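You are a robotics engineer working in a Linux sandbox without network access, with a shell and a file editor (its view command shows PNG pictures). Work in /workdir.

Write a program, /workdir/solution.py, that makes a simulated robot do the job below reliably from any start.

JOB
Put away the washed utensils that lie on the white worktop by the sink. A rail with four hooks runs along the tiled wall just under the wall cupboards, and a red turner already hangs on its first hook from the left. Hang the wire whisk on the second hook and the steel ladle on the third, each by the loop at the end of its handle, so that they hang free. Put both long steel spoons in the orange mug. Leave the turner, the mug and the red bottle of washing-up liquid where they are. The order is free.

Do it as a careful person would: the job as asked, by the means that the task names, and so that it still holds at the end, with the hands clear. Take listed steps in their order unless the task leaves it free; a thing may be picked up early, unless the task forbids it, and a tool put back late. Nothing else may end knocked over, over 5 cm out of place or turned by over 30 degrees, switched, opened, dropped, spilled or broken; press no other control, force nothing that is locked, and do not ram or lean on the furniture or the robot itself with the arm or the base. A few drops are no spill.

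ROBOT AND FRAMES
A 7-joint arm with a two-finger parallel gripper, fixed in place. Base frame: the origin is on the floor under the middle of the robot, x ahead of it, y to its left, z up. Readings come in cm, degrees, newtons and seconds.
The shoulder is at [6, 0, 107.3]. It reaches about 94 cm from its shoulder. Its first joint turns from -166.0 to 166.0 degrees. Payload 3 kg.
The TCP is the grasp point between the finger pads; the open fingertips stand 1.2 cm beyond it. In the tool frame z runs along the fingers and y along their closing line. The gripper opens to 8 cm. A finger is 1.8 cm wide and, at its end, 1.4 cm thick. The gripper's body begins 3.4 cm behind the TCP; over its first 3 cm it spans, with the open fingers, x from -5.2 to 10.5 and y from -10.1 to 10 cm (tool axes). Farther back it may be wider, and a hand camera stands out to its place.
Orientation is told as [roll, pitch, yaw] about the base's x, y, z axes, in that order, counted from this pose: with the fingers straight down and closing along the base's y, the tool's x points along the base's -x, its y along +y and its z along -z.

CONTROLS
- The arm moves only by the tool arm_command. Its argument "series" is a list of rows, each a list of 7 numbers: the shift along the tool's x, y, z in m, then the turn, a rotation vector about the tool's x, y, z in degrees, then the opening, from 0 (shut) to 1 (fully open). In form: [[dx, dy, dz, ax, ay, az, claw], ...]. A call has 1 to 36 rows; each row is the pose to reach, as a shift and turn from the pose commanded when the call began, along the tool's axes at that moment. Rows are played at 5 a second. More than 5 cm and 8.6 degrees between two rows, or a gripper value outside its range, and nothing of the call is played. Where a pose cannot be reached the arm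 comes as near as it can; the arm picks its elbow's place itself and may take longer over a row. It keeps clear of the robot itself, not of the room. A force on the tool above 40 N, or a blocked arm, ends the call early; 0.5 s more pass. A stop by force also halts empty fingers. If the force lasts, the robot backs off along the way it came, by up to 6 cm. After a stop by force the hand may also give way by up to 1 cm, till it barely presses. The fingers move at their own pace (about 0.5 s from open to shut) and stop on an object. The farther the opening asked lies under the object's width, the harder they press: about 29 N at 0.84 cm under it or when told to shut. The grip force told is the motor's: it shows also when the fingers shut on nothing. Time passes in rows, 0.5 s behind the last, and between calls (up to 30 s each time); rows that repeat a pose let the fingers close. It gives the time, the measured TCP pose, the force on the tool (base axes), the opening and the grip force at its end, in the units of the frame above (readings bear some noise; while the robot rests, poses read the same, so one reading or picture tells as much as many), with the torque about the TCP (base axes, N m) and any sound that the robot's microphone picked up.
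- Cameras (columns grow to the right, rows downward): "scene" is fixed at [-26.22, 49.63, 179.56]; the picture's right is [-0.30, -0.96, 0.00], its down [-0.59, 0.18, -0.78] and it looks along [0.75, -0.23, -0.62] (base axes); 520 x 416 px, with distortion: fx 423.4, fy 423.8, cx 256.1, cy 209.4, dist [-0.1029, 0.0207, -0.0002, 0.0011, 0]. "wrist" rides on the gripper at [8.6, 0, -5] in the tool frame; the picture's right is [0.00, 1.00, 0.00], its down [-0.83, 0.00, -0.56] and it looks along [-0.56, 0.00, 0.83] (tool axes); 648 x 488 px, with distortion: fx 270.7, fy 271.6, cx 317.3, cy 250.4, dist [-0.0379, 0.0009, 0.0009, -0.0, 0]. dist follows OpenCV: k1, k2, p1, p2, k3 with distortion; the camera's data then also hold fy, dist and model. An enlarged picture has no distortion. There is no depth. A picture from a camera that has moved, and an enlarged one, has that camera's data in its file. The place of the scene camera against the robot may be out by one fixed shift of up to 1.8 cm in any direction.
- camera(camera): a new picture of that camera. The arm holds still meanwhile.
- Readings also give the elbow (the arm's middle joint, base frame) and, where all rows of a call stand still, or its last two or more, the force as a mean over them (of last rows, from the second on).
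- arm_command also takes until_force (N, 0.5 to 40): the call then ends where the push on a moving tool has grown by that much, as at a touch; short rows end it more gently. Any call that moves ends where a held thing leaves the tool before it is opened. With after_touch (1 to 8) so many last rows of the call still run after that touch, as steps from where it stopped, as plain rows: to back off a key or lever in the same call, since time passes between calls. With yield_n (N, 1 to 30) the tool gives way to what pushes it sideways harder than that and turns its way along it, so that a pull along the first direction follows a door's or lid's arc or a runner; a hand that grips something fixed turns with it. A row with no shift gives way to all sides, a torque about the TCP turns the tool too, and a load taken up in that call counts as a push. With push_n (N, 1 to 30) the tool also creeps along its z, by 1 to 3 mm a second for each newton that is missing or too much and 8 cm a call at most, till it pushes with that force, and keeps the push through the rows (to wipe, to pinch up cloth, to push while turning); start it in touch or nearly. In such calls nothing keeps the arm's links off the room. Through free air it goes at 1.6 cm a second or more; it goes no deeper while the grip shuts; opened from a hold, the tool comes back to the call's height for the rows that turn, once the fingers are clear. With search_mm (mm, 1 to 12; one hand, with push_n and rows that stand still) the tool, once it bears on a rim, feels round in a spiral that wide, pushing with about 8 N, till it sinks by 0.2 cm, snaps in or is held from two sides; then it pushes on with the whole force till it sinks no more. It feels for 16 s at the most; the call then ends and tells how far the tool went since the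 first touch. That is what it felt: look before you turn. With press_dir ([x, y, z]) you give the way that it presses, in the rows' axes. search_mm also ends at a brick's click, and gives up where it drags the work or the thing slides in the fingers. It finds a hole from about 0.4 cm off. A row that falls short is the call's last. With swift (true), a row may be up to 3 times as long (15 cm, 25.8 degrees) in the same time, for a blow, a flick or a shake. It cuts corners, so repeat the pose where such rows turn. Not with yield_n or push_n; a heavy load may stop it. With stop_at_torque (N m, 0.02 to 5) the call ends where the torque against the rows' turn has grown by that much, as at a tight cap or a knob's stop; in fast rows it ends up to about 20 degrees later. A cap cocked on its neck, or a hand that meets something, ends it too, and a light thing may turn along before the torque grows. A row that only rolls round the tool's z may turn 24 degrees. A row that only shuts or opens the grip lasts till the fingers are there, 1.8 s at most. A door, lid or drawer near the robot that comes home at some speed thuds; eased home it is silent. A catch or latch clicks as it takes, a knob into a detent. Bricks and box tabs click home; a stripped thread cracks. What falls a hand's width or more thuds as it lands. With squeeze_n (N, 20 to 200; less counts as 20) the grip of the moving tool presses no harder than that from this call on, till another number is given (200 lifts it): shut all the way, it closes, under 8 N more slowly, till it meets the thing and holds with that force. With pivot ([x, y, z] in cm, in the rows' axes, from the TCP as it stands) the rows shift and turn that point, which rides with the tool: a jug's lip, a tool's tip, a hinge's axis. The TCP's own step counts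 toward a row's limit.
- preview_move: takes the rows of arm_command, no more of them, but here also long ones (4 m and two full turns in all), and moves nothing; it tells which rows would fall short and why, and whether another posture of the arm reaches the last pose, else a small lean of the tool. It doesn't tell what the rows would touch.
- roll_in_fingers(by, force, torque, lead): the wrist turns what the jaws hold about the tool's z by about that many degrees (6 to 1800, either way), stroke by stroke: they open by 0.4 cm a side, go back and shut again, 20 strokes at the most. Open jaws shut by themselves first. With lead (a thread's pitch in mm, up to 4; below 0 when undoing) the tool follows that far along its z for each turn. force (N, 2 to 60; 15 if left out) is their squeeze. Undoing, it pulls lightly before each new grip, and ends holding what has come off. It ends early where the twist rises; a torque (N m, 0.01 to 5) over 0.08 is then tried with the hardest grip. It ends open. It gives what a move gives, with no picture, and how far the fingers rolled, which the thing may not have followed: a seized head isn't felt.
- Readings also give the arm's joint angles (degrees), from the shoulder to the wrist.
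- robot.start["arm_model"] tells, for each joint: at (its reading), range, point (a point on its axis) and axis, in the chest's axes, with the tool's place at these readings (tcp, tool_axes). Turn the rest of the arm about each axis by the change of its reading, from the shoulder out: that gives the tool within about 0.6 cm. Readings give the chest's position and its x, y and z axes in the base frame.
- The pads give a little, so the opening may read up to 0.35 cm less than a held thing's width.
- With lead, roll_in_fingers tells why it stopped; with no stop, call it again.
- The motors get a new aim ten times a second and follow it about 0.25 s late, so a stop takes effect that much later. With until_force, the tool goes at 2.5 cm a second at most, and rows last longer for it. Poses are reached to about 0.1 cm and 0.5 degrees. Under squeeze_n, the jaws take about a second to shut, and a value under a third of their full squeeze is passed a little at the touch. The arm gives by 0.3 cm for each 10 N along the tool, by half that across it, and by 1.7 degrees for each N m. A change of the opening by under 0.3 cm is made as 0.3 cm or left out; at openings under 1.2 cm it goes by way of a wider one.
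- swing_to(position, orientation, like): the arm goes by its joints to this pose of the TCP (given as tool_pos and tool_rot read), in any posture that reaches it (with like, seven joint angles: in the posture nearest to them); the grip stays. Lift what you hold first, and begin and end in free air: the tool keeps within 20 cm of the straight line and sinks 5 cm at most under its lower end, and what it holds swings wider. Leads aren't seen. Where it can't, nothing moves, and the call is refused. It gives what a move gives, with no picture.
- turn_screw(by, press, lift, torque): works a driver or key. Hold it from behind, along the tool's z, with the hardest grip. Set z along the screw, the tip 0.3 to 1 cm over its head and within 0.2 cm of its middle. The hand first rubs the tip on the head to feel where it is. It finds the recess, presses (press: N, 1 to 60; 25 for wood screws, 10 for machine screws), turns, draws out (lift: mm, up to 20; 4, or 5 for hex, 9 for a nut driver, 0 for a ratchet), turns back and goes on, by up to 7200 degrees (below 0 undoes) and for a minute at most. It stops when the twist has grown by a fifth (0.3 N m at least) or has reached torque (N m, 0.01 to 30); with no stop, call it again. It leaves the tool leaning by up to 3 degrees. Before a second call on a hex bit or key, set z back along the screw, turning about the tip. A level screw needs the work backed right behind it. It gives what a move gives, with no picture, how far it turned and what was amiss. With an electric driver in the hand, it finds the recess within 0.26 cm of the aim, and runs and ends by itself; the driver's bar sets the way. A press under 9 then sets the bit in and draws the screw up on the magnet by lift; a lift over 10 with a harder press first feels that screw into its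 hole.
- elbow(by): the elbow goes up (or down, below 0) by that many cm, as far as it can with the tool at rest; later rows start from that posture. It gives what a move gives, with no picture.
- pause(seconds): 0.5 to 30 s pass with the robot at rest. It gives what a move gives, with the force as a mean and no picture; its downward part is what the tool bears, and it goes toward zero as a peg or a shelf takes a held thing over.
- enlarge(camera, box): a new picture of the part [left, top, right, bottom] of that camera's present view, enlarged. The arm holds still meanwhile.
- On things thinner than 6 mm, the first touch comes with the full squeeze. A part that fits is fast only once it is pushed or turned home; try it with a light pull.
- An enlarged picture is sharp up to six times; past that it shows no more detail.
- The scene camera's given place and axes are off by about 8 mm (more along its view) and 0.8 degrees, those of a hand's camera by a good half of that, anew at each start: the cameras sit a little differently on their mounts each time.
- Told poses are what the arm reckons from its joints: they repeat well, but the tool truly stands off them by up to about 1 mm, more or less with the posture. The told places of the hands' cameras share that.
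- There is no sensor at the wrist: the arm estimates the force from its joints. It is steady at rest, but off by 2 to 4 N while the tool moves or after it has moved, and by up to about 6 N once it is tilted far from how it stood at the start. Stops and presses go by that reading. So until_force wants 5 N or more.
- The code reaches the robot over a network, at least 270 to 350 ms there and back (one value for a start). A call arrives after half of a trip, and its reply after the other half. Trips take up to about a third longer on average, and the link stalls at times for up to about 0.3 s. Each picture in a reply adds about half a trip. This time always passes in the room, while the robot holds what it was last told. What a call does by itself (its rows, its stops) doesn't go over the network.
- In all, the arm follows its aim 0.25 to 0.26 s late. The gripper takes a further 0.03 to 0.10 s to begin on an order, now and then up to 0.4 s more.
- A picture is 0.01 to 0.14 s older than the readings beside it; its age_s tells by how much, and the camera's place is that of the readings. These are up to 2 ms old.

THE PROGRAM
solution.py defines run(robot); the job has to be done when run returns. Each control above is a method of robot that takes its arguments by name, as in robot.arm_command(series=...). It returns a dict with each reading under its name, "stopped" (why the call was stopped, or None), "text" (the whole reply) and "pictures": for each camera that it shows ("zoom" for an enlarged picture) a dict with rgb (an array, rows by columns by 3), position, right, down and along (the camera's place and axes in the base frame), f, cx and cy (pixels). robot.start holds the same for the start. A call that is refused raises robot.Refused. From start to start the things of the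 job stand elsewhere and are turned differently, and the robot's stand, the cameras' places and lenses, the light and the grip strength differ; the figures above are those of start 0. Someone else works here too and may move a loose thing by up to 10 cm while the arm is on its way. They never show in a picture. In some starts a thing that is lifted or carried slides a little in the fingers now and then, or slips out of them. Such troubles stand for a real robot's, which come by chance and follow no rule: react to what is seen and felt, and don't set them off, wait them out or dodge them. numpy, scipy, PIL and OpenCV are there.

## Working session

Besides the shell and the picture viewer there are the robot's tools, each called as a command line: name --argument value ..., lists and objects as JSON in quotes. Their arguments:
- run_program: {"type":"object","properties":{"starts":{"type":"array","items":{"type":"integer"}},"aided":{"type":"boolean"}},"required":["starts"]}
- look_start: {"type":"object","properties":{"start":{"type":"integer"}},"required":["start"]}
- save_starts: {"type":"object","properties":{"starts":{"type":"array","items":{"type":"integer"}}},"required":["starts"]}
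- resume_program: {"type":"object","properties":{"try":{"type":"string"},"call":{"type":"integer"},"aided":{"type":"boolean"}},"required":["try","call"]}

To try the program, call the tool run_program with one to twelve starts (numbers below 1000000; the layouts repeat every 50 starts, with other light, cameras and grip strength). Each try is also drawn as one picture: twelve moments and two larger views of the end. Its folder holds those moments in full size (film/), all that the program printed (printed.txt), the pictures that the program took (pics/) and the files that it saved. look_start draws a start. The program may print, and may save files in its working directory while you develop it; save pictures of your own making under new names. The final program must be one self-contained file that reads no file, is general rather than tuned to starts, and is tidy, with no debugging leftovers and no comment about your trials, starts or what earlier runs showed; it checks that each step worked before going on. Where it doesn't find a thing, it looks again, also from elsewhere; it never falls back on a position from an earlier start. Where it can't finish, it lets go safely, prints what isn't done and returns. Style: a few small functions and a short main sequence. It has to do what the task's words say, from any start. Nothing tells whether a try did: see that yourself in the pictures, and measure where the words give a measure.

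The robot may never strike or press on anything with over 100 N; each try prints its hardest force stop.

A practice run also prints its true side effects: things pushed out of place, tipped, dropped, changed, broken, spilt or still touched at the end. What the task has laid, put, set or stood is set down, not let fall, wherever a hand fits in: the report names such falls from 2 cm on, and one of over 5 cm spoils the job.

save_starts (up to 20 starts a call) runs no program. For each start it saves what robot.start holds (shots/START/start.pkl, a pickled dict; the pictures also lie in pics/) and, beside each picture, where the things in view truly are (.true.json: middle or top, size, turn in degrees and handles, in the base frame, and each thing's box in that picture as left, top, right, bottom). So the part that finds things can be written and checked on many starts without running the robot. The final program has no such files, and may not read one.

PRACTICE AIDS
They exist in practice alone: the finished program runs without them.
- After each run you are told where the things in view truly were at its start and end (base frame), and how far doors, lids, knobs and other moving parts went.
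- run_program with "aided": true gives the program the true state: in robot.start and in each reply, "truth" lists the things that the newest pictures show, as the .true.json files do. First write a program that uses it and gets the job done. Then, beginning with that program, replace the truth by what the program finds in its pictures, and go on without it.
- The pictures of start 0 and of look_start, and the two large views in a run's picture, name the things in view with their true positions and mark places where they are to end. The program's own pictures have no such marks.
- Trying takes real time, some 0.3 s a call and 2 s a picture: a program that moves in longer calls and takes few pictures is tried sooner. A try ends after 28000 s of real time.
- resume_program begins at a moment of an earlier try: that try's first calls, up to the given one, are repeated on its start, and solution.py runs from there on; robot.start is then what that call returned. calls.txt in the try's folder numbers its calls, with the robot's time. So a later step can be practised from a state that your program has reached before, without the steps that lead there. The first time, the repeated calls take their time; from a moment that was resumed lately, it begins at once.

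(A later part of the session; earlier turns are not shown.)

```bash
cd /workdir && cat src/d_view.py src/e_kitchen.py src/g_survey.py
```

```text
# ---------------------------------------------------------------- seeing

def camera_pose(picture):
    axes = np.column_stack([picture[k] for k in ("right", "down", "along")])
    return pose(picture["position"], Rotation.from_matrix(axes).as_matrix())


class View:
    """A picture from the hand camera, without distortion and with the hand itself masked out."""

    def __init__(self, arm, picture):
        self.arm, self.told, self.tool, self.cache = arm, camera_pose(picture), arm.measured(), {}
        self.riding = False
        self.focal = np.array([picture["f"], picture.get("fy", picture["f"])])
        self.centre = np.array([picture["cx"], picture["cy"]])
        self.rgb = np.ascontiguousarray(picture["rgb"])
        if "dist" in picture:
            K = np.r_[np.c_[np.diag(self.focal), self.centre], [Z]]
            self.rgb = cv2.undistort(self.rgb, K, np.array(picture["dist"], float))
        self.shade = np.log(self.rgb.mean(2, dtype=np.float32) + 12)
        self.mask = np.ones(self.shade.shape, np.uint8)
        self.hide(carry_balls(arm.tool, ball_row((2.5, -9, -4.4, 1.15), (2.5, 9, -4.4, 1.15), 37)))
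        self.with_fingers = self.mask
        self.hide(carry_balls(arm.tool, finger_balls(arm.width)))

    @property
    def pose(self):
        return (np.linalg.inv(self.tool) if self.riding else self.arm.base) @ self.told @ self.arm.mount

    def in_hand(self):
        """The same view in the tool's frame, for the fingers and what they hold."""
        twin = copy.copy(self)
        twin.riding, twin.mask, twin.cache = True, self.with_fingers, {}
        return twin

    def in_colour(self):
        """The same view with orange for dark."""
        twin, logs = copy.copy(self), np.log(self.rgb.astype(np.float32) + 12)
        twin.shade, twin.cache = (logs[..., 2] - logs[..., 0]) / 2, {}
        return twin

    def hide(self, balls):
        """Leave out what these balls cover."""
        self.mask, self.cache = self.mask.copy(), {}
        for pixel, depth, radius in zip(*self.project(balls[:, :3]), balls[:, 3]):
            if depth > 1:
                cv2.circle(self.mask, tuple(pixel.astype(int)), int((radius + 0.5) * self.focal[0] / depth), 0, -1)

    def project(self, points):
        """Pixels and depths of points."""
        seen = carry(np.linalg.inv(self.pose), points)
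        return self.focal * seen[..., :2] / np.maximum(seen[..., 2:], 0.01) + self.centre, seen[..., 2]

    def sample(self, image, points):
        """What an image that goes with this view holds at a 2-D array of points; 0 out of view."""
        pixels = np.clip(self.project(points)[0], -9, 9999).astype(np.float32)
        return cv2.remap(image, pixels, None, cv2.INTER_LINEAR)

    def shows(self, points):
        """The share of the points that are in view."""
        return self.sample(self.mask, np.reshape(points, (1, -1, 3))).mean()

    def slopes(self, blur):
        """The gradient of the brightness less its soft part, which shadows make, measured against the contrast nearby."""
        if blur not in self.cache:
            sharp = self.shade - ndimage.gaussian_filter(self.shade, 2.5 * blur)
            slope = np.dstack([ndimage.gaussian_filter(sharp, blur, order) for order in ((0, 1), (1, 0))]) * blur * 1.5
            nearby = np.sqrt(ndimage.gaussian_filter((slope ** 2).sum(2), 3 * blur))
            self.cache[blur] = slope * (self.mask / (nearby + 0.012))[..., None]
        return self.cache[blur]

    def flat_slopes(self, grid):
        """The direction of the brightness's gradient on a level grid."""
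        slope = np.dstack([ndimage.gaussian_filter(self.sample(self.shade, grid), 0.8, order) for order in ((1, 0), (0, 1))])
        return slope * cv2.erode(self.sample(self.mask, grid), np.ones((5, 5)))[..., None] / (np.linalg.norm(slope, axis=2, keepdims=True) + 0.025)

    def edge_fit(self, outline, poses, blur, flipped, slack):
        """How well each point of an outline lies on an edge, give or take so many blurs, for each of n poses: n x points.

        A row of an outline is a point on a rod's axis, the rod's direction, its radius, whose sign picks the side,
        and the face of a flat part that it borders, for the sides change places when that is seen from behind.
        The thing should be darker than its ground; the reverse counts by the factor 'flipped'."""
        seen = (np.linalg.inv(self.pose) @ poses).astype(np.float32)
        axes, outline = seen[:, :3, :3].transpose(0, 2, 1), outline.astype(np.float32)
        points = outline[:, :3] @ axes + seen[:, None, :3, 3]
        across = np.cross(outline[:, 3:6] @ axes, points)
        across /= np.linalg.norm(across, axis=2, keepdims=True) + 1e-6
        across[(outline[:, 7:] @ axes * points).sum(2) > 0] *= -1
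        points += across * outline[:, 6:7]
        pixels = self.focal * points[..., :2] / np.maximum(points[..., 2:], 0.01) + self.centre
        outward = across[..., :2] * np.sign(outline[:, 6:7]) / (np.linalg.norm(across[..., :2], axis=2, keepdims=True) + 1e-6)
        pixels, best = np.clip(pixels, -999, 9999).astype(np.float32), -9
        for k in np.linspace(-slack, slack, 2 * int(np.ceil(slack / 2)) + 1).tolist():
            slope = cv2.remap(self.slopes(blur), pixels + k * blur * outward, None, cv2.INTER_LINEAR)
            rise = slope[..., 0] * outward[..., 0] + slope[..., 1] * outward[..., 1]
            skew = np.abs(slope[..., 0] * outward[..., 1] - slope[..., 1] * outward[..., 0])
            best = np.maximum(best, (np.maximum(rise, -flipped * rise) - skew) * (1 - (k / (slack + 2)) ** 2))
        return best


def edge(*corners, spacing=0.4):
    """The outline of an edge through the corners, with the darker side on its right as seen from above."""
    return rod(*[(*corner, 1e-4) for corner in corners], spacing=spacing, sides=(1,))


def rod(*corners, spacing=0.4, sides=(1, -1), face=(0, 0, 0)):
    """The outline of a round rod through the corners (x, y, z, radius)."""
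    corners = np.array(corners, float)
    run = np.r_[0, np.cumsum(np.linalg.norm(np.diff(corners[:, :3], axis=0), axis=1))]
    knots = np.linspace(0, run[-1], int(run[-1] / spacing) + 2)
    line = np.column_stack([np.interp(knots, run, column) for column in corners.T])
    middle, direction = (line[1:] + line[:-1]) / 2, unit(np.diff(line[:, :3], axis=0))
    return np.vstack([np.c_[middle[:, :3], direction, side * middle[:, 3], np.tile(face, (len(middle), 1))] for side in sides])


def moved(T, outline):
    return np.c_[carry(T, outline[:, :3]), outline[:, 3:6] @ T[:3, :3].T, outline[:, 6], outline[:, 7:] @ T[:3, :3].T]


def arc(radius_x, radius_y, first=360, last=0, count=17):
    angles = np.radians(np.linspace(first, last, count))
    return np.c_[radius_x * np.cos(angles), radius_y * np.sin(angles), np.zeros(count)]


def match(views, outline, poses, blur, flipped=0.5, slack=0):
    return np.mean([view.edge_fit(outline, poses, blur, flipped, slack).mean(1) for view in views], 0)


def nudges(sixes):
    poses = np.tile(np.eye(4), (len(sixes), 1, 1))
    poses[:, :3, 3], poses[:, :3, :3] = sixes[:, :3], Rotation.from_rotvec(sixes[:, 3:], degrees=True).as_matrix()
    return poses


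def fit(views, outline, start, spread, blur=1.1, flipped=0.5, tries=4, toll=0.002):
    """The pose near the start at which an outline matches best, and how well.

    It is sought within a spread along and about the start's axes; to go that far along one costs the toll."""
    spread, found = np.asarray(spread, float), []
    pixels = [views[0].project(carry(start @ T, outline[::5, :3]))[0] for T in nudges(RANDOM.normal(0, spread, (20, 6)))]
    widest = np.clip(2 * np.median(np.linalg.norm(np.std(pixels, 0), axis=1)) / blur, 2, 16)
    for attempt in range(tries):
        mean, scatter = RANDOM.normal(0, 0.5 * (attempt > 0), 6), np.eye(6)
        for slack in [*np.geomspace(widest, 2, int(np.log2(widest)))[attempt % 2:], 0]:
            for _ in range(6):
                draws = np.vstack([mean, RANDOM.multivariate_normal(mean, scatter, 120)])
                scores = match(views, outline, start @ nudges(draws * spread), blur, flipped, slack) - (draws ** 2 * toll).sum(1)
                best = draws[np.argsort(-scores)[:15]]
                scatter = 0.15 * scatter + (best - mean).T @ (best - mean) / len(best)
                mean = best.mean(0)
            scatter = 4 * scatter + 0.002 * np.eye(6)
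        found.append((start @ nudge(best[0] * spread), scores.max()))
    return max(found, key=lambda one: one[1])


def flat_grid(corners, height, cell):
    xs, ys = (np.arange(low, high, cell) for low, high in zip(*corners))
    return np.stack(np.meshgrid(xs, ys, [height], indexing="ij"), -1)[:, :, 0]


def search(slopes, grid, outline, yaws, count):
    """The likeliest poses of a flat outline, given the slopes of the brightness on a level grid."""
    cell = grid[1, 0, 0] - grid[0, 0, 0]
    reach = int(np.linalg.norm(outline[:, :2], axis=1).max() / cell + np.abs(outline[:, 6]).max() / cell) + 2
    best, best_yaw = np.zeros(grid.shape[:2]), np.zeros(grid.shape[:2])
    for yaw in yaws:
        turned = moved(turn(Z, yaw), outline)
        outward = np.cross(Z, turned[:, 3:6])
        cells = ((turned[:, :3] + outward * outline[:, 6:7]) / cell).round().astype(int) + reach
        stencil = np.zeros((2 * reach + 1, 2 * reach + 1, 3), np.float32)
        stencil[cells[:, 0], cells[:, 1]] = outward * np.sign(outline[:, 6:7])
        scores = sum(cv2.filter2D(slopes[..., k], -1, stencil[..., k], borderType=cv2.BORDER_CONSTANT) for k in (0, 1))
        scores /= np.count_nonzero(stencil.any(2))
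        best_yaw[scores > best] = yaw
        best = np.maximum(best, scores)
    found = []
    for _ in range(count):
        j, i = cv2.minMaxLoc(best)[3]
        found.append(pose(grid[i, j]) @ turn(Z, best_yaw[i, j]))
        cv2.circle(best, (j, i), 8, 0, -1)
    return found


# ---------------------------------------------------------------- the camera's seat and the kitchen's place

PAD = np.array([(0.865, 4.15, 0.92), (0.865, 4.92, 0.92), (0.865, 4.94, -0.6), (0.865, 4.83, -0.6), (-0.865, 4.83, -0.6), (-0.865, 4, -0.6)])
PADS_OUTLINE = np.vstack([edge(*PAD, spacing=0.06), edge(*PAD[::-1] * (1, -1, 1), spacing=0.06)])
KITCHEN_OUTLINE = np.vstack([
    edge((FRONT, 60, WORKTOP), (FRONT, RIGHT_END, WORKTOP), (-26, RIGHT_END, WORKTOP), spacing=2),
    edge(*[(SINK[i], SINK[j], WORKTOP + 0.1) for i, j in ((1, 2), (0, 2), (0, 3), (1, 3))], spacing=1.5),
    edge((-24.2, -67, WORKTOP), (-24.2, -45, WORKTOP), spacing=1.5),
    edge((-37, -86, WORKTOP), (-37, -74, WORKTOP), spacing=1.5)])


def calibrate(arm, views):
    """Find how the hand camera truly sits, from where it sees the pads of the open fingers."""
    along = pose(axes=arm.lens[:3, :3])
    pads, _ = fit([view.in_hand() for view in views], moved(np.linalg.inv(along), PADS_OUTLINE), along, (0.35, 0.35, 0.5, 0, 0, 0.6), flipped=0)
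    arm.mount = arm.mount @ between(arm.lens, along @ between(pads, arm.lens))


def find_kitchen(view):
    """The likeliest poses of the kitchen in the robot's frame, by the edges of the worktop and of the sink."""
    grid = flat_grid(((-20, -130), (130, 130)), WORKTOP, 1)
    middle = pose((-45, -20, WORKTOP))
    guesses = search(view.flat_slopes(grid), grid, moved(np.linalg.inv(middle), KITCHEN_OUTLINE), np.arange(-60, 150, 1.5), 6)
    return [refine_kitchen([view], guess @ np.linalg.inv(middle)) for guess in guesses]


def refine_kitchen(views, guess):
    middle = pose((-45, -20, 0))
    outline = moved(np.linalg.inv(middle), KITCHEN_OUTLINE)
    return fit(views, outline, guess @ middle, (0.8, 0.8, 0, 0, 0, 0.8), flipped=0, tries=1)[0] @ np.linalg.inv(middle)



# ---------------------------------------------------------------- taking stock

KINDS = {"mug": MUG, "ladle": LADLE, "first spoon": SPOON, "second spoon": SPOON, "whisk": WHISK}
SURVEYS = [[(-22, -16, -12, 3), (-38, -24, -12, 3), (-38, -48, -12, 3), (-44, -68, -8, 3)],       # spots, and how far aside to look from
           [(-16, -12, -20, -8), (-18, -32, -16, 8), (-42, -18, 0, -8), (-42, -42, 0, 10), (-42, -62, -14, 12)]]


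def get_bearings(arm):
    """Find the kitchen, turning the hand on the spot until one pose of it matches far better than any other."""
    views, guesses = [], []
    for swivel in (0, -70, -70, 210):
        if swivel:
            arm.swing(arm.joints, np.clip(arm.joints + swivel * np.eye(7)[6], LOWEST, HIGHEST))
        views.append(arm.look())
        calibrate(arm, views)
        guesses += find_kitchen(views[-1])
        scores = len(views) * match(views, KITCHEN_OUTLINE, np.array(guesses), 1.1, 0, 2)
        kitchen = guesses[scores.argmax()]
        rivals = [score for guess, score in zip(guesses, scores) if np.linalg.norm(guess - kitchen) > 8]
        note("kitchen", scores.max(), max([0.3, *rivals]), as_six(kitchen))
        if scores.max() > max([0.3, *rivals]) + 0.2:
            break
    if scores.max() < 0.5:
        raise Failed("the worktop is not in view")
    arm.base = np.linalg.inv(kitchen)


def look_down(arm, spot, height, aside=0 * X):
    """Go where the camera looks down at a spot on the worktop, from as nearly above it as the arm can."""
    spot = np.r_[spot[:2], WORKTOP]
    home = unit(np.r_[(carry(arm.base, SHOULDER) - spot)[:2], 0])
    arm.face(spot, [spot + aside + back * home + (height - back / 4) * Z for back in range(0, 40, 5)])


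def survey(arm, stowed, stations):
    """Look over the whole worktop, and give the poses of what lies there."""
    views = []
    for station in stations:
        look_down(arm, station, 42, (*station[2:], 0))
        views.append(arm.look())
    calibrate(arm, views)
    arm.base = np.linalg.inv(refine_kitchen(views, np.eye(4))) @ arm.base
    places, due = {}, [name for name in KINDS if name not in stowed]
    for least, names in ((0.6, due), (0.4, due), (0.55, [name for name in stowed if KINDS[name] is SPOON])):
        for name in [name for name in names if name not in places]:  # the clearest first, lest one be taken for another
            kind = KINDS[name]
            place, score = spot([view.in_colour() for view in views] if kind is MUG else views, kind)
            note("spot", name, score, place[:2, 3], heading(place[:3, 0]))
            if score > least:
                places[name], arm.clutter[name] = place, carry_balls(place, kind.balls)
                for view in views:
                    view.hide(arm.clutter[name])
    return places
```

```bash
cd /workdir && cat src/i_hang.py src/j_mug.py src/k_job.py
```

```text
# ---------------------------------------------------------------- hanging

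SEAT = 142.3                                           # the height of a hook's wire at its lowest
HOOKS = {"whisk": 0, "ladle": -10, "nothing": -20}
HOOK_WIRE = np.array([(-1.4, 0, 1.9), (-1.4, 0, 0.6), (-1.2, 0, 0.2), (-0.75, 0, 0), (0.75, 0, 0), (1.2, 0, 0.2), (1.4, 0, 0.6), (1.4, 0, 4)])
HOOK_OUTLINE = rod(*np.c_[HOOK_WIRE, np.full(8, 0.19)], spacing=0.1)
HOOK_BALLS = {f"hook for {name}": np.c_[HOOK_WIRE + (0, y, SEAT), np.full(8, 0.3)] for name, y in HOOKS.items()}


def attitude(twist, rise, roll, swing=0):
    """A thing turned from lying with its end towards the wall.  At a roll of 90 the hand is on its right."""
    return turn(Z, twist) @ turn(Y, -rise) @ turn(X, roll) @ turn(Y, -swing)


def hanging(name, side):
    """The pose in which a thing hangs on its hook, with its upper side to the right (1) or to the left (-1)."""
    return attitude(0, 90, side * 90, 10) @ pose(-0.55 * X) if name == "ladle" else pose(-0.2 * Z) @ attitude(0, 90, side * 90)


def find_hook(arm, name):
    """The pose of a thing's hook, from a look at it from each side."""
    hook, views = pose((0, HOOKS[name], SEAT)), []
    for side in (1, -1):
        arm.face(hook[:3, 3] + Z, [carry(hook, (-ahead, side * 13, -3)) for ahead in (14, 17, 21, 26)])
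        views.append(arm.look(carry(hook, HOOK_WIRE), 2))
    found, score = fit(views, HOOK_OUTLINE, hook, (0.5, 0.5, 0.2, 0, 0, 0), 1.5, flipped=1)
    note("hook", name, score, found[:3, 3], view_ids(views))
    if score < 0.35:
        raise Failed(f"the hook for the {name} can't be made out")
    return found


def plan_hanging(arm, hook, way_in, entries, exits):
    """The best attitudes in which to bring a thing to its hook and to let go of it, and the posture to begin in.

    way_in gives the thing's poses for an entry attitude; entries and exits are lists of costs and attitudes."""
    tool = lambda T: arm.tool_for(hook @ T)
    with arm.allowing(f"hook for {arm.holding}"):
        ins = arm.ranked([tool(way_in(turned)[-3]) for _, turned in entries], np.array([cost for cost, _ in entries]))
        outs = arm.ranked([tool(pose(-0.4 * X) @ turned) for _, turned in exits], np.array([cost for cost, _ in exits]))
        pairs = [(entries[ins[i]][1], exits[outs[j]][1]) for i, j in sorted(np.ndindex(min(len(ins), 30), min(len(outs), 30)), key=sum)]
        pairs = [(entry, leaving) for entry, leaving in pairs if entry[:3, 2] @ leaving[:3, 2] > 0]
        number, joints = arm.plan(([*map(tool, way_in(entry)), tool(pose(-0.4 * X) @ leaving)] for entry, leaving in pairs), 8, 6)
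    note("plan", number, [np.round(as_six(T)[3:]) for T in pairs[number]], joints)
    return (*pairs[number], joints)


def whisk_way(entry):
    """The loop's way: to under the hook's tip, round it in front, over it and down."""
    outwards = -unit(entry[:3, 0] * (1, 1, 0))
    return [pose(HOOK_WIRE[0] + out * outwards + up * Z) @ entry
            for out, up in ((4, -4), (0, -4), (2, -3.5), (2, 0.7), (0, 0.7), (0, 0.4), (0, -0.9))]


def thread_whisk(arm, hook):
    """Bring the whisk's loop over the hook's tip and try it with a tug; gives the tool's way to swing it down."""
    entries = [((rise / 15) ** 2 + (roll / 15) ** 2 + abs(twist - 30) / 60, attitude(twist, rise, -90 - roll))
               for twist in (15, 30, 45, 60) for rise in (5, 10, 15, 20, 24) for roll in range(-10, 31, 5)]
    exits = [((90 - rise) / 6 + (twist / 30) ** 2 + (swing / 15) ** 2, attitude(twist, rise, -90, swing))
             for twist in (20, 30, 40) for rise in range(35, 76, 5) for swing in (-10, 0, 10, 20)]
    entry, leaving, joints = plan_hanging(arm, hook, whisk_way, entries, exits)
    arm.travel(joints)
    tool = lambda T: arm.tool_for(hook @ T)
    near, under, *around, over, _, threaded = whisk_way(entry)
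    see_held(arm)
    views = []
    for way in ([under], around, [over]):
        arm.move(*map(tool, way), step=1.5)
        views.append(arm.look(carry(hook, HOOK_WIRE[:5]), 0.8))
        views[-1].hide(carry_balls(arm.tool @ arm.held, ball_row((-1.3, 0, 0, 0.6), (-8, 0, 0, 0.6), 12)))
    seen, score = fit(views, HOOK_OUTLINE[HOOK_OUTLINE[:, 0] < 0.5], hook, (0.2, 0.2, 0.1, 0, 0, 0), 1.5, flipped=1)
    note("hook again", score, seen[:3, 3] - hook[:3, 3], view_ids(views))
    hook = seen if score > 0.35 else hook
    sight = unit(((hook @ over) - tool(over) @ arm.lens)[:3, 3] * (1, 1, 0))      # along it the loop's place is least sure
    for aside in (0, 0.3, -0.3, 0.6, -0.6, 0.9, -0.9, 1.2, -1.2):
        see_held(arm)
        shift = pose(aside * sight)
        arm.move(tool(shift @ over))
        arm.move(tool(shift @ threaded), step=0.15, until_force=10)
        note("lowered", aside, (arm.tool @ arm.held)[:3, 3] - hook[:3, 3], arm.reading["ft_force"], arm.reading["stopped"])
        if not arm.reading["stopped"]:
            arm.move(tool(shift @ threaded @ pose(-1.3 * X)), step=0.1, until_force=10)
            note("tug", (arm.tool @ arm.held)[:3, 3] - hook[:3, 3], arm.reading["ft_force"], arm.reading["stopped"])
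            if arm.reading["stopped"]:
                break
        arm.move(pose(1.8 * Z) @ arm.aim, step=0.5)
    else:
        arm.move(*map(tool, (over, *around[::-1], near)), step=1.5)
        raise Failed("the whisk's loop would not go over its hook")
    hook = pose(0.8 * aside * sight) @ hook
    swing = [entry @ nudge(as_six(between(entry, leaving)) * share) for share in np.linspace(0, 1, 9)]
    bend = [(-1.4, 0, 1)] + [(-0.75 - 0.65 * np.cos(angle), 0, 0.65 - 0.65 * np.sin(angle)) for angle in np.radians(np.linspace(10, 75, 8))]
    return [tool(pose(point) @ turned) for point, turned in zip(bend, swing)]


def ladle_way(entry, aside=0.0, lean=0.5):
    """From the front to above the hook, sideways till the handle leans on the wire, and down along it."""
    def leaning(x, z, press):
        place = pose((x + aside, 0, z)) @ entry @ pose(-0.75 * X)
        return pose((carry(np.linalg.inv(place), (-1, 0, 0.7))[2] - 0.56 - press) / entry[1, 2] * Y) @ place
    high = 2.7 + 2 * entry[2, 0]
    return [leaning(*step) for step in ((-5, high, -1.8), (-0.4, high, -1.8), (-0.4, high, lean), (0.2, 2.2, lean), (0, -2.2, lean))]


def thread_ladle(arm, hook):
    """Lower the ladle's bent end over the hook till the hook bears it; gives the tool's way to swing it down."""
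    entries = [((90 - rise) / 10 + (twist / 10) ** 2 + ((swing - 10) / 20) ** 2, attitude(side * twist, rise, side * 90, swing))
               for side in (1, -1) for twist in (0, -6, -12) for rise in range(45, 81, 5) for swing in (0, 10, 20, 30)]
    exits = [((90 - rise) / 10 + (twist / 20) ** 2 + ((swing - 10) / 10) ** 2, attitude(side * twist, rise, side * 90, swing))
             for side in (1, -1) for twist in (0, -10, -20, -30) for rise in range(40, 81, 5) for swing in (5, 10, 15, 20)]
    entry, leaving, joints = plan_hanging(arm, hook, ladle_way, entries, exits)
    arm.travel(joints)
    tool = lambda T: arm.tool_for(hook @ T)
    for aside, lean in ((0, 0.5), (-0.3, 1.2), (0.3, 1.2)):
        see_held(arm)
        front, *over, low = ladle_way(entry, aside, lean)
        arm.move(*map(tool, (front, *over)), step=0.7)
        arm.move(tool(low), step=0.15, until_force=10)
        arch = carry(np.linalg.inv(hook) @ arm.tool @ arm.held, 0.75 * X)
        note("lowered", aside, arch, arm.reading["ft_force"], arm.reading["stopped"], "expected", 0.19 + 1.02 * entry[0, 0])
        if arm.reading["stopped"] and arch[2] < 1.3 + entry[0, 0]:
            break
        arm.move(*map(tool, (*over[::-1], front)), step=0.7)
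    else:
        raise Failed("the ladle would not catch on its hook")
    with contextlib.suppress(Failed):
        see_held(arm)
    arch = carry(np.linalg.inv(hook) @ arm.tool @ arm.held, 0.75 * X) + 0.2 * Z
    return [tool(pose(arch) @ T @ pose(-0.75 * X)) for T in [entry, *glide(entry, leaving, 1, 3)]]


def hang(arm, hook):
    """Hang the held thing on its hook and take the hand away."""
    name = arm.holding
    way = (thread_whisk if name == "whisk" else thread_ladle)(arm, hook)
    with contextlib.suppress(Failed):                  # on the hook as it is, it may as well swing down by itself
        arm.move(*way, step=0.5, swivel=4)
    note("swung", arm.reading["ft_force"], arm.reading["stopped"])
    arm.clutter[name] = carry_balls(hook @ hanging(name, -np.sign((arm.tool @ arm.held)[1, 2])), KINDS[name].balls)
    arm.release([*np.arange(arm.width + 0.3, 8, 0.35), 8], 6)


def see_hanging(arm, name):
    """Whether a thing hangs on its hook, by a look from the left or else from the right."""
    kind, hook = KINDS[name], pose((0, HOOKS[name], SEAT))
    places = np.array([hook @ hanging(name, side) for side in (1, -1)])
    for aside in (10, -10):
        arm.face(carry(hook, -12 * Z), [carry(hook, (-ahead, aside, -12)) for ahead in (30, 35, 40)])
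        view = arm.look(placed(places, kind.balls)[..., :3].reshape(-1, 3), 5)
        score = max(fit([view], kind.outline, place, (0.3, 0.5, 0.5, 0, 2, 2), flipped=1)[1] for place in places)
        note("hangs", name, score, view.index)
        if score > 0.45:
            return True
    return False


# ---------------------------------------------------------------- sliding a spoon clear and standing it in the mug

BOWL = 18.35                                           # from the end of a spoon's handle to the middle of its bowl
MUG_DEPTH = 8.7
SPOON_HANDLE = SPOON.outline[SPOON.outline[:, 0] > -14]


def free_slides(arm, name, place):
    """The three best shifts that take a spoon past nothing to where it can be gripped."""
    shifts = np.array([length * turn(Z, direction)[:3, 0] for length in (3, 6, 9, 12, 16) for direction in range(0, 360, 20)])
    with arm.allowing(name):
        order = arm.ranked([pose(shift) @ place @ grip(5, 0) for shift in shifts], np.linalg.norm(shifts, axis=1) / 15, SPOON.opening)
        gaps = [arm.gap(placed(np.array([pose(share * shift) @ place for share in np.linspace(0, 1, 12)]), SPOON.balls), FURNITURE[2:]) for shift in shifts]
    good = (shifts[k] for k in order if gaps[k].min() > min(gaps[k][0] - 0.1, 1)
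            and on_worktop(carry(place, [-2 * X, -BOWL * X]) + shifts[k], 1.5) and can_grip(arm, name, pose(shifts[k]) @ place))
    return list(itertools.islice(good, 3))


def slide_clear(arm, name, place):
    """Press the shut fingertips on a spoon that can't be gripped where it lies, and slide it to where it can."""
    costs, presses = zip(*[(abs(along - 12) / 12 + abs(slant) / 40 + abs(np.sin(np.radians(2 * yaw))) / 3,
                            pose((-along, 0, -0.22)) @ turn(Z, yaw) @ turn(X, 180) @ turn(Y, slant) @ pose((0.9 * np.sign(slant), 0, -1.2)))
                           for along in (3, 6, 9, 12, 14, BOWL) for yaw in range(0, 360, 15) for slant in (-20, 0, 20)])
    shifts = free_slides(arm, name, place)
    with arm.allowing(name):
        options = [(shift, presses[k]) for shift in shifts for k in arm.ranked(place @ presses, np.array(costs), 0)[:60]]
        number, joints = arm.plan([[back(place @ press, 12), place @ press, pose(shift) @ place @ press] for shift, press in options], 0, 12)
    shift, press = options[number]
    note("slide", name, shift, as_six(press), number)
    arm.travel(joints)
    tool = look_closely(arm, name, place) @ press
    arm.move(openings=(0, 0))
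    arm.move(back(tool, 1.5))
    arm.move(tool, step=0.3, until_force=16)
    if not arm.reading["stopped"]:
        arm.move(pose(shift) @ tool, step=0.25, until_force=14)
    note("slid", arm.reading["ft_force"], arm.reading["stopped"])
    place = pose((arm.tool - tool)[:3, 3] * (1, 1, 0)) @ tool @ np.linalg.inv(press)
    arm.clutter[name] = carry_balls(place, SPOON.balls)
    arm.move(back(arm.aim, 12), openings=[8])
    return place


def mug_way(mug, held, direction, lean, roll):
    """The tool's way with a spoon: where the camera sees the mug, over its rim, inside it and at its floor."""
    above, inside, bottom = [pose(mug[:3, 3]) @ turn(Z, direction) @ pose((-aside * lean / 24, 0, height)) @ attitude(0, 90 - lean, roll)
                             @ pose(BOWL * X) @ np.linalg.inv(held) for aside, height in ((0.5, 4.5), (0.8, -2), (1.1, 2.4 - MUG_DEPTH))]
    looking = pose(mug[:3, 3]) @ turn(Z, heading(above[:3, 2])) @ pose((-13, 0, 16)) @ attitude(0, 35, 180)
    return [looking, above, inside, bottom]


def plan_standing(arm, mug, towards):
    """The best attitude in which to put a spoon into the mug, to lean about the way wished, and the posture to begin in."""
    options = list(itertools.product(range(0, 360, 15), (6, 15, 24, 30), (0, -30, 30, -60, 60, -90, 90, -135, 135, 180)))
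    ways = [mug_way(mug, arm.held, *option) for option in options]
    outwards = unit(mug[:3, 3] - carry(arm.base, SHOULDER))
    costs = np.array([abs(lean - 24) / 10 + abs(roll) / 60 - way[1][:3, 2] @ outwards for (_, lean, roll), way in zip(options, ways)])
    costs += [(((direction - heading(towards) + 180) % 360 - 180) / 50) ** 2 for direction, _, _ in options]
    costs += gap_to_boxes(placed(np.array([leaning_in(mug, option[0], 36) for option in options]), SPOON.balls), FURNITURE[2:]) < 0.5
    order = arm.emptied().ranked([way[3] for way in ways], costs, 3)
    order = [k for k in order if arm.gap(placed(np.array([ways[k][0], *glide(*ways[k][:2], 4, 15)]), arm.load)).min() > 0.5]
    number, joints = arm.emptied().plan([ways[k] for k in order], 3, 6)
    note("mug plan", options[order[number]], number, joints)
    return options[order[number]], joints


def leaning_in(mug, direction, lean):
    """The pose of a spoon that stands in the mug and leans on its rim."""
    return pose(mug[:3, 3]) @ turn(Z, direction) @ pose(3.4 * X) @ attitude(0, 90 - lean, 0) @ pose((20.9 - MUG_DEPTH / np.cos(np.radians(lean))) * X)


def stand_in_mug(arm, mug, towards):
    """Lower the held spoon into the mug and take the hand away; gives the poses of the mug and the spoon."""
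    name = arm.holding
    option, joints = plan_standing(arm, mug, towards)
    arm.travel(joints)
    see_held(arm)
    mug = look_closely(arm, "mug", mug)
    looking, above, inside, bottom = mug_way(mug, arm.held, *option)
    arm.move(above)
    for aside in (0, 0.8, -0.8):
        shift = pose(aside * turn(Z, option[0])[:3, 1])
        arm.move(shift @ inside, shift @ bottom, step=0.4, until_force=10)
        note("lowered", aside, (arm.tool - bottom)[2, 3], arm.reading["ft_force"], arm.reading["stopped"], arm.width)
        if (arm.tool - bottom)[2, 3] < 2.5:
            break
        arm.move(pose(2 * Z) @ arm.aim, step=0.7)
    else:
        arm.move(above, looking, step=1.5)
        raise Failed(f"the {name} would not go into the mug")
    check_grip(arm, name)
    place = leaning_in(mug, option[0], 36)
    arm.clutter[name] = carry_balls(place, SPOON.balls)
    arm.release((1.4, 2, 3, 3, 3), 6)
    return mug, place


def see_standing(arm, mug):
    """The pose of a spoon that stands in the mug, if one is seen there from above or else from a side."""
    poses = np.array([leaning_in(mug, direction, lean) for direction in range(0, 360, 2) for lean in (28, 32, 36, 40)])
    for aside in (0, 10):
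        look_down(arm, mug[:3, 3], 38, aside * Y)
        view = arm.look(mug[:3, 3] + 4 * Z, 10)
        guess = poses[match([view], SPOON_HANDLE, poses, 1.5, 1, 6).argmax()]
        place, score = fit([view], SPOON_HANDLE, guess, (0.3, 0.4, 0.3, 0, 2, 2), flipped=1, toll=0.01)
        note("stands", score, heading(place[:3, 0]), as_six(between(guess, place)), view.index)
        if score > 0.5:
            return place
    return None


# ---------------------------------------------------------------- the job

JOB = ["whisk", "ladle", "first spoon", "second spoon"]
ROUNDS = 12


def put_on_hook(arm, name, places, stowed):
    plan_grip(arm, name, places[name])
    hook = find_hook(arm, name)
    pick(arm, name, places.pop(name))
    stowed[name] = hook
    hang(arm, hook)
    if not see_hanging(arm, name):
        raise Failed(f"the {name} is not on its hook")


def put_in_mug(arm, name, places, stowed):
    """The spoon is to lean beside the other if that stands in the mug already, and else out of the way to it."""
    if "mug" not in places:
        raise Failed("the mug was not seen")
    if not can_grip(arm, name, places[name]):
        places[name] = slide_clear(arm, name, places[name])
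    pick(arm, name, places.pop(name))
    other = JOB[2] if name == JOB[3] else JOB[3]
    towards = stowed[other][:3, 0] if other in stowed else (places["mug"] - places.get(other, arm.base))[:3, 3]
    places["mug"], stowed[name] = stand_in_mug(arm, places["mug"], towards)
    place = see_standing(arm, places["mug"])
    if place is None:
        raise Failed(f"the {name} is not in the mug")
    stowed[name], arm.clutter[name] = place, carry_balls(place, SPOON.balls)


def take_stock(arm, stowed, stations):
    """Gives the poses of what lies on the worktop.  What lies there, or is not seen in its place, is no longer stowed."""
    for name in [name for name in stowed if name in HOOKS and not see_hanging(arm, name)]:
        del stowed[name]
    places = survey(arm, stowed, stations)
    spoons = [name for name in stowed if name not in HOOKS]
    standing = any(name not in places for name in spoons) and "mug" in places and see_standing(arm, places["mug"]) is not None
    for name in spoons:
        if name in places or not standing:
            del stowed[name]
    return places


def work_through(arm, places, stowed, tries):
    """Put away what lies about.  What has failed often comes last, and what is hemmed in comes after what is not."""
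    while names := [name for name in JOB if name in places]:
        name = min(names, key=lambda name: (tries[name] // 3, not can_grip(arm, name, places[name])))
        tries[name] += 1
        (put_on_hook if name in HOOKS else put_in_mug)(arm, name, places, stowed)


def run(robot):
    arm, stowed, tries = Arm(robot), {}, collections.Counter()
    for rounds_left in reversed(range(ROUNDS)):
        try:
            if not arm.clutter:
                get_bearings(arm)
                arm.clutter.update(HOOK_BALLS)
            free_hand(arm)
            places = take_stock(arm, stowed, SURVEYS[(ROUNDS - 1 - rounds_left) % 2])
            if len(stowed) == len(JOB) or not rounds_left:
                break
            work_through(arm, places, stowed, tries)
        except (Failed, robot.Refused) as trouble:
            note("FAILED", trouble)
            print("Trouble:", trouble)
    left = [name for name in JOB if name not in stowed]
    print("Not put away: " + ", ".join(left) if left else "All is put away.")
```

```bash
cd /workdir && cat dev/dry.py dev/dbg.py dev/ed.py build.sh sum.sh logs.sh
```

```text
"""Kinematic dry run with true perception: python dry.py first last [shake] [mix]"""
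from env import *
import env, os
G=env.__dict__
B=L('bases.pkl')
def truth_pose(base,t):
    n=t['name']; c=carry(base,t['centre']); yaw=t['yaw']+heading(base[:3,0])
    if n=='long spoon': yaw+=-90 if SPOON_SIGN else 90
    return c,yaw
def scene(s):
    import t_find
    arm=fake_arm(L(f'/workdir/shots/{s}/start.pkl')); base=B[s]; P={}; ts=things0(s); K=true_kitchen(ts)
    if K is not None: base=np.linalg.inv(K)
    for t in ts:
        if t['name'] in t_find.KINDS:
            n=t['name'] if 'spoon' not in t['name'] else 'first spoon' if 'first spoon' not in P else 'second spoon'
            T=t_find.truth_pose(base,t); T[2,3]=KINDS[n].height; P[n]=T@KINDS[n].lying
        if t['name']=='mug': P['mug']=base@pose((*t['centre'][:2],100.3))@turn(Z,t['yaw'])@pose((-1.95,0,0))
    return base,P
if not os.path.exists('scenes.pkl'): pickle.dump([scene(s) for s in range(40)],open('scenes.pkl','wb'))
SC=L('scenes.pkl')
class Refused(Exception): pass
class Fake:
    Refused=Refused
    def __init__(s,start,base,P):
        s.start=start; s.base=base; s.P=P; s.q=np.array(start['joint angles'],float); s.w=8; s.hold=None; s.worst={}; s.n=0; s.hung={}; s.inmug=[]; s.log=[]
    def T(s): return link_poses(np.eye(4),s.q)[0,7]
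    def read(s,stopped=None):
        T=s.T(); s.n+=1
        return dict(tool_pos=T[:3,3],tool_rot=Rotation.from_matrix(T[:3,:3]@FINGERS_DOWN).as_euler('xyz',degrees=True),gripper_width=s.w,stopped=stopped,ft_force=0,grip_force=0,time_s=0,**{'joint angles':s.q.copy()})
    def who(s):
        f=sys._getframe(2); out=[]
        while f:
            if f.f_code.co_name not in('move','swing','travel','<genexpr>','arm_command','release','face','look_down'): out.append(f.f_code.co_name)
            f=f.f_back
        return out[0]
    def audit(s,qs):
        a=s.arm.emptied(); a.base=s.base; w=s.who()
        skip=[s.hold and s.hold[0],s.busy]+[n for n in HOOK_BALLS if w in('thread_whisk','thread_ladle','hang')]+s.inmug*(w=='stand_in_mug')
        a.clutter={n:carry_balls(T,KINDS[n].balls) for n,T in s.P.items() if n not in skip}|{n:b for n,b in HOOK_BALLS.items() if n not in skip}
        a.opening=s.w; a.refused=[]
        if s.hold and w!='stand_in_mug': b=KINDS[s.hold[0]].balls; a.load=carry_balls(s.hold[1],b[b[:,0]<-5])
        r=a.room(np.array(qs)).min(); s.worst[w]=min(s.worst.get(w,9),r)
        if r<-1 and VERBOSE: print_('AUDIT',w,r,qs[0],qs[-1],link_poses(s.base,np.array(qs))[:,3,2,2].round(2))
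    def swing_to(s,position,orientation,like):
        q=np.array(like); s.audit(np.linspace(s.q,q,8)); s.q=q; s.track(); return s.read()
    def track(s):
        if s.hold: s.P[s.hold[0]]=s.base@s.T()@s.hold[1]
    def arm_command(s,series,until_force=None):
        T0=s.arm.told; w=s.who(); qs=[s.q]; stop=None; before=s.base@s.T()
        for r in series:
            goal=T0@nudge(np.array(r[:6])*(100,100,100,1,1,1))
            q,ok=solve_joints(np.eye(4),goal,s.q,30)
            if not ok[0]: s.log.append('short in '+w); break
            if w=='thread_ladle' and until_force and carry(s.base@goal@s.hold[1],.75*X)[2]<SEAT+.25: stop='touch'; break
            if w=='thread_whisk' and until_force and abs(r[0])>.002 and abs(series[-1][0])>.01 and len(series)>12 and np.hypot(series[-1][0],series[-1][2])>.0125: stop='touch'; break
            s.q=q[0]; qs.append(s.q); s.track()
        s.audit(qs); op=series[-1][6]*8
        if w=='slide_clear' and until_force==14: s.P[s.busy]=pose((s.base@s.T()-before)[:3,3])@s.P[s.busy]
        if op==0 and w=='close_on': s.hold=(s.busy,between(s.base@s.T(),s.P[s.busy]))
        if s.hold and op>KINDS[s.hold[0]].width:
            n=s.hold[0]; s.hold=None; s.busy=n
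            if w=='hang': s.hung[n]=1; s.P[n]=pose((0,HOOKS[n],SEAT))@hanging(n,-np.sign(s.P[n][1,2]))
            if w=='stand_in_mug': s.inmug.append(n); s.P[n]=leaning_in(s.P['mug'],heading(s.P[n][:3,0]),36)
        s.w=max(op,KINDS[s.hold[0]].width if s.hold else 0)
        s.audit([s.q])
        return s.read(stop)
R=[None]; print_=print
class V:
    index=0
    def hide(s,b): pass
Arm.look=lambda s,*a: V()
_init=Arm.__init__
def init(s,robot): _init(s,robot); robot.arm=s; robot.busy=None
Arm.__init__=init
def bearings(arm): arm.base=R[0].base
def survey_(arm,stowed,stations):
    r=R[0]; r.busy=None
    for st in stations: look_down(arm,st,42,(*st[2:],0))
    out={n:T for n,T in r.P.items() if n not in r.hung and n not in r.inmug}
    for n,T in out.items(): arm.clutter[n]=carry_balls(T,KINDS[n].balls)
    return out
def closely(arm,name,place,spread=1):
    r=R[0]; T=r.P[name]
    if name!='mug': r.busy=name
    T=T if name!='whisk' else T@turn(X,-roll_of(T))
    seen=carry(np.linalg.inv(arm.tool@arm.lens),carry(T,KINDS[name].outline[:,:3])); u=seen[:,:2]/seen[:,2:]
    share=((np.abs(u[:,0])<1.15)&(u[:,1]>-.9)&(u[:,1]<.8)).mean()
    if name=='ladle' and spread==1 and not (u[np.argmax(KINDS[name].outline[:,0]),1]>-.84): r.log.append('ladle end out of view %.2f'%u[np.argmax(KINDS[name].outline[:,0]),1])
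    if share<.4: r.log.append('%s %.2f in view in %s'%(name,share,sys._getframe(1).f_code.co_name))
    arm.clutter[name]=carry_balls(T,KINDS[name].balls); return T
def fit_(views,outline,start,*a,**k):
    w=sys._getframe(1).f_code.co_name; r=R[0]
    if w=='find_loop': return r.P['whisk'],1
    if w=='<genexpr>':
        f=sys._getframe(2)
        if f.f_code.co_name=='find_loop': return r.P['whisk'],1
        return start,float(f.f_locals['name'] in r.hung)
    if w=='see_standing': return (r.P[r.inmug[-1]],1) if r.inmug else (start,0)
    return start,1
def note_(*a):
    if a[0] in('FAILED','slide','lay down','refused'): R[0].log.append(' '.join(str(x) for x in a[:2]))
    if VERBOSE: print(*a)
G.update(get_bearings=bearings,survey=survey_,look_closely=closely,fit=fit_,see_held=lambda arm: None,note=note_,match=lambda v,o,p,*a:np.zeros(len(p)),print=lambda *a:R[0].log.append(a[0]) if a[0].startswith('Not') else None,ROUNDS=5)
def shaken(P,rng,names):
    for n in names:
        for _ in range(200):
            a=rng.uniform(0,360); T=pose(turn(Z,a)[:3,0]*rng.uniform(5,10))@P[n]; b=carry_balls(T,KINDS[n].balls)
            if on_worktop(b[:,:3],.5) and gap_to_boxes(b,FURNITURE[2:])>1 and gap_to_balls(b,np.vstack([carry_balls(P[m],KINDS[m].balls) for m in P if m!=n]))>1.5: P[n]=T; break
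VERBOSE=os.environ.get('V')
if __name__=='__main__':
    shake=len(sys.argv)>3 and int(sys.argv[3]); mix=len(sys.argv)>4 and int(sys.argv[4])
    for s in range(int(sys.argv[1]),int(sys.argv[2])):
        rng=np.random.default_rng(s+1000*shake+77*mix); t0=time.time(); G['RANDOM']=np.random.default_rng(0)
        b=(s+mix)%40; P=dict(SC[s][1]); miss=[n for n in KINDS if n not in P]
        for n in miss: P[n]=next(SC[k][1][n] for k in range(40) if n in SC[k][1] and gap_to_balls(carry_balls(SC[k][1][n],KINDS[n].balls),np.vstack([carry_balls(P[m],KINDS[m].balls) for m in P]))>2)
        P['whisk']=P['whisk']@turn(X,17 if not shake else rng.uniform(-60,60))
        if shake: shaken(P,rng,[rng.choice(['whisk','ladle']),rng.choice(['first spoon','second spoon','mug'])])
        if VERBOSE: pickle.dump((P,SC[b][0]),open('lastP.pkl','wb'))
        R[0]=r=Fake(L(f'/workdir/shots/{b}/start.pkl'),SC[b][0],P); G['run'](r)
        print(s,miss or '','%ds %d calls'%(time.time()-t0,r.n),list(r.hung)+r.inmug if len(r.hung)+len(r.inmug)<4 else 'OK',{k:round(v,1) for k,v in r.worst.items() if v<0},r.log,flush=True)

import pickle, time
np.set_printoptions(precision=2,suppress=True,linewidth=200)
_N=[0]; TAG=['']
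_vinit=View.__init__
def _view_init(self,arm,picture):
    _vinit(self,arm,picture)
    p=dict(picture); p['rgb']=cv2.imencode('.png',np.ascontiguousarray(picture['rgb']))[1]
    r={k:v for k,v in arm.reading.items() if k not in('pictures',)}
    if _N[0]==0:
        s=dict(arm.robot.start); s['pictures']={'wrist':dict(s['pictures']['wrist'])}; pickle.dump(s,open('start.pkl','wb'))
    import sys
    f=sys._getframe(1); names=[]
    while f is not None and len(names)<3:
        if f.f_code.co_name not in('look','<listcomp>','<genexpr>','_w'): names.append(f.f_code.co_name)
        f=f.f_back
    self.index=_N[0]
    pickle.dump(dict(pic=p,reading=r,base=arm.base,mount=arm.mount,tag=TAG[0] or names[0]),open('view%03d.pkl'%_N[0],'wb')); _N[0]+=1
View.__init__=_view_init
_T0=time.time(); _ARM=[None]
_ainit=Arm.__init__
def _arm_init(self,robot): _ainit(self,robot); _ARM[0]=self
Arm.__init__=_arm_init
def note(*a):
    import sys
    f=lambda x: '%.2f'%x if isinstance(x,(float,np.floating)) else str(x)
    with open('log.txt','a') as o: o.write('[%.0f/%.0f] '%(_ARM[0].reading['time_s'],time.time()-_T0)+' '.join(map(f,a))+'\n')
def view_ids(views): return [v.index for v in views]
_FITS=[]; _fit=fit
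def fit(views,outline,start,*a,**k):
    T,sc=_fit(views,outline,start,*a,**k)
    import sys
    pickle.dump(dict(ids=view_ids(views),riding=views[0].riding,outline=outline,start=start,T=T,score=sc,base=_ARM[0].base,mount=_ARM[0].mount,by=sys._getframe(1).f_code.co_name,a=a,k=k),open('fits.pkl','ab'))
    return T,sc
def truth_of(name):
    for t in _ARM[0].reading.get('truth',[]):
        if name.split()[-1] in t['name']: note('   truth',t['name'],carry(_ARM[0].base,t.get('centre',t.get('top'))),t['yaw'],t.get('tilt'))
_arr=Arm.arrived; _LAST={}
def _arrived(self,told,may_stop=False):
    import sys
    r=self.reading; f=sys._getframe(1)
    while f.f_code.co_name in('move','swing','travel','<genexpr>','release','face','look_down','_arrived'): f=f.f_back
    who=f.f_code.co_name
    pickle.dump(dict(who=who,base=self.base,told=told,holding=self.holding,held=self.held,**{k:v for k,v in r.items() if k not in('pictures','text')}),open('calls.pkl','ab'))
    if r['stopped'] and (not may_stop or 'as much as was asked' not in r['stopped']): note('STOP',who,r['stopped'][:90],r['ft_force'],self.joints)
    ts=[t for t in r.get('truth',[]) if 'centre' in t]
    if self.holding:
        Ti=np.linalg.inv(self.measured()); c=[np.r_[carry(Ti,t['centre']),carry(Ti,t['handles'][0]) if t.get('handles') else []] for t in ts if self.holding.split()[-1] in t['name']]
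        if c:
            c=min(c,key=lambda p:np.linalg.norm(p[:3])); l=_LAST.get('held')
            if l is None or len(l)!=len(c) or np.abs(c-l).max()>.28: note('   TRUE in hand',who,c,'' if l is None or len(l)!=len(c) else c-l); _LAST['held']=c
    else: _LAST.pop('held',None)
    for t in ts:
        if any(w in t['name'] for w in('spoon','whisk','ladle')): continue
        l=_LAST.setdefault(t['name'],(np.array(t['centre']),t.get('yaw',0)))
        if .35<np.abs(t['centre']-l[0]).max()<15 and sum(u['name']==t['name'] for u in ts)==1: note('   TRUE moved',who,t['name'],t['centre']-l[0]); _LAST[t['name']]=(np.array(t['centre']),t.get('yaw',0))
    return _arr(self,told,may_stop)
Arm.arrived=_arrived
def sub(f,a,b):
    f='/workdir/src/'+f; s=open(f).read(); assert s.count(a)==1,(f,a,s.count(a)); open(f,'w').write(s.replace(a,b))
def cut(f,a,b,new):
    f='/workdir/src/'+f; s=open(f).read(); i=s.index(a); j=s.index(b,i) if b else len(s); open(f,'w').write(s[:i]+new+s[j:])
#!/bin/sh
cd /workdir; cat src/[a-y]_*.py dev/dbg.py dev/$1.py > solution.py; python -c "import ast;ast.parse(open('/workdir/solution.py').read())"; python -m pyflakes solution.py 2>/dev/null | head
#!/bin/sh
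n=${1:-$(ls /workdir/runs | tail -1 | cut -c1-3)}
for d in /workdir/runs/${n}_*; do echo "== $(basename $d) $(tail -1 $d/log.txt | cut -d' ' -f1) $(tail -1 $d/printed.txt | cut -c1-100)"; grep "FAILED\|refused\|lay down\|STOP\|TRUE moved\|TRUE.*\] \[.*\] *\[" $d/log.txt | cut -c1-200; done
#!/bin/sh
n=${1:-$(ls /workdir/runs | tail -1 | cut -c1-3)}
for d in /workdir/runs/${n}_*; do echo "== $d"; cut -c1-${2:-220} $d/log.txt; done
```

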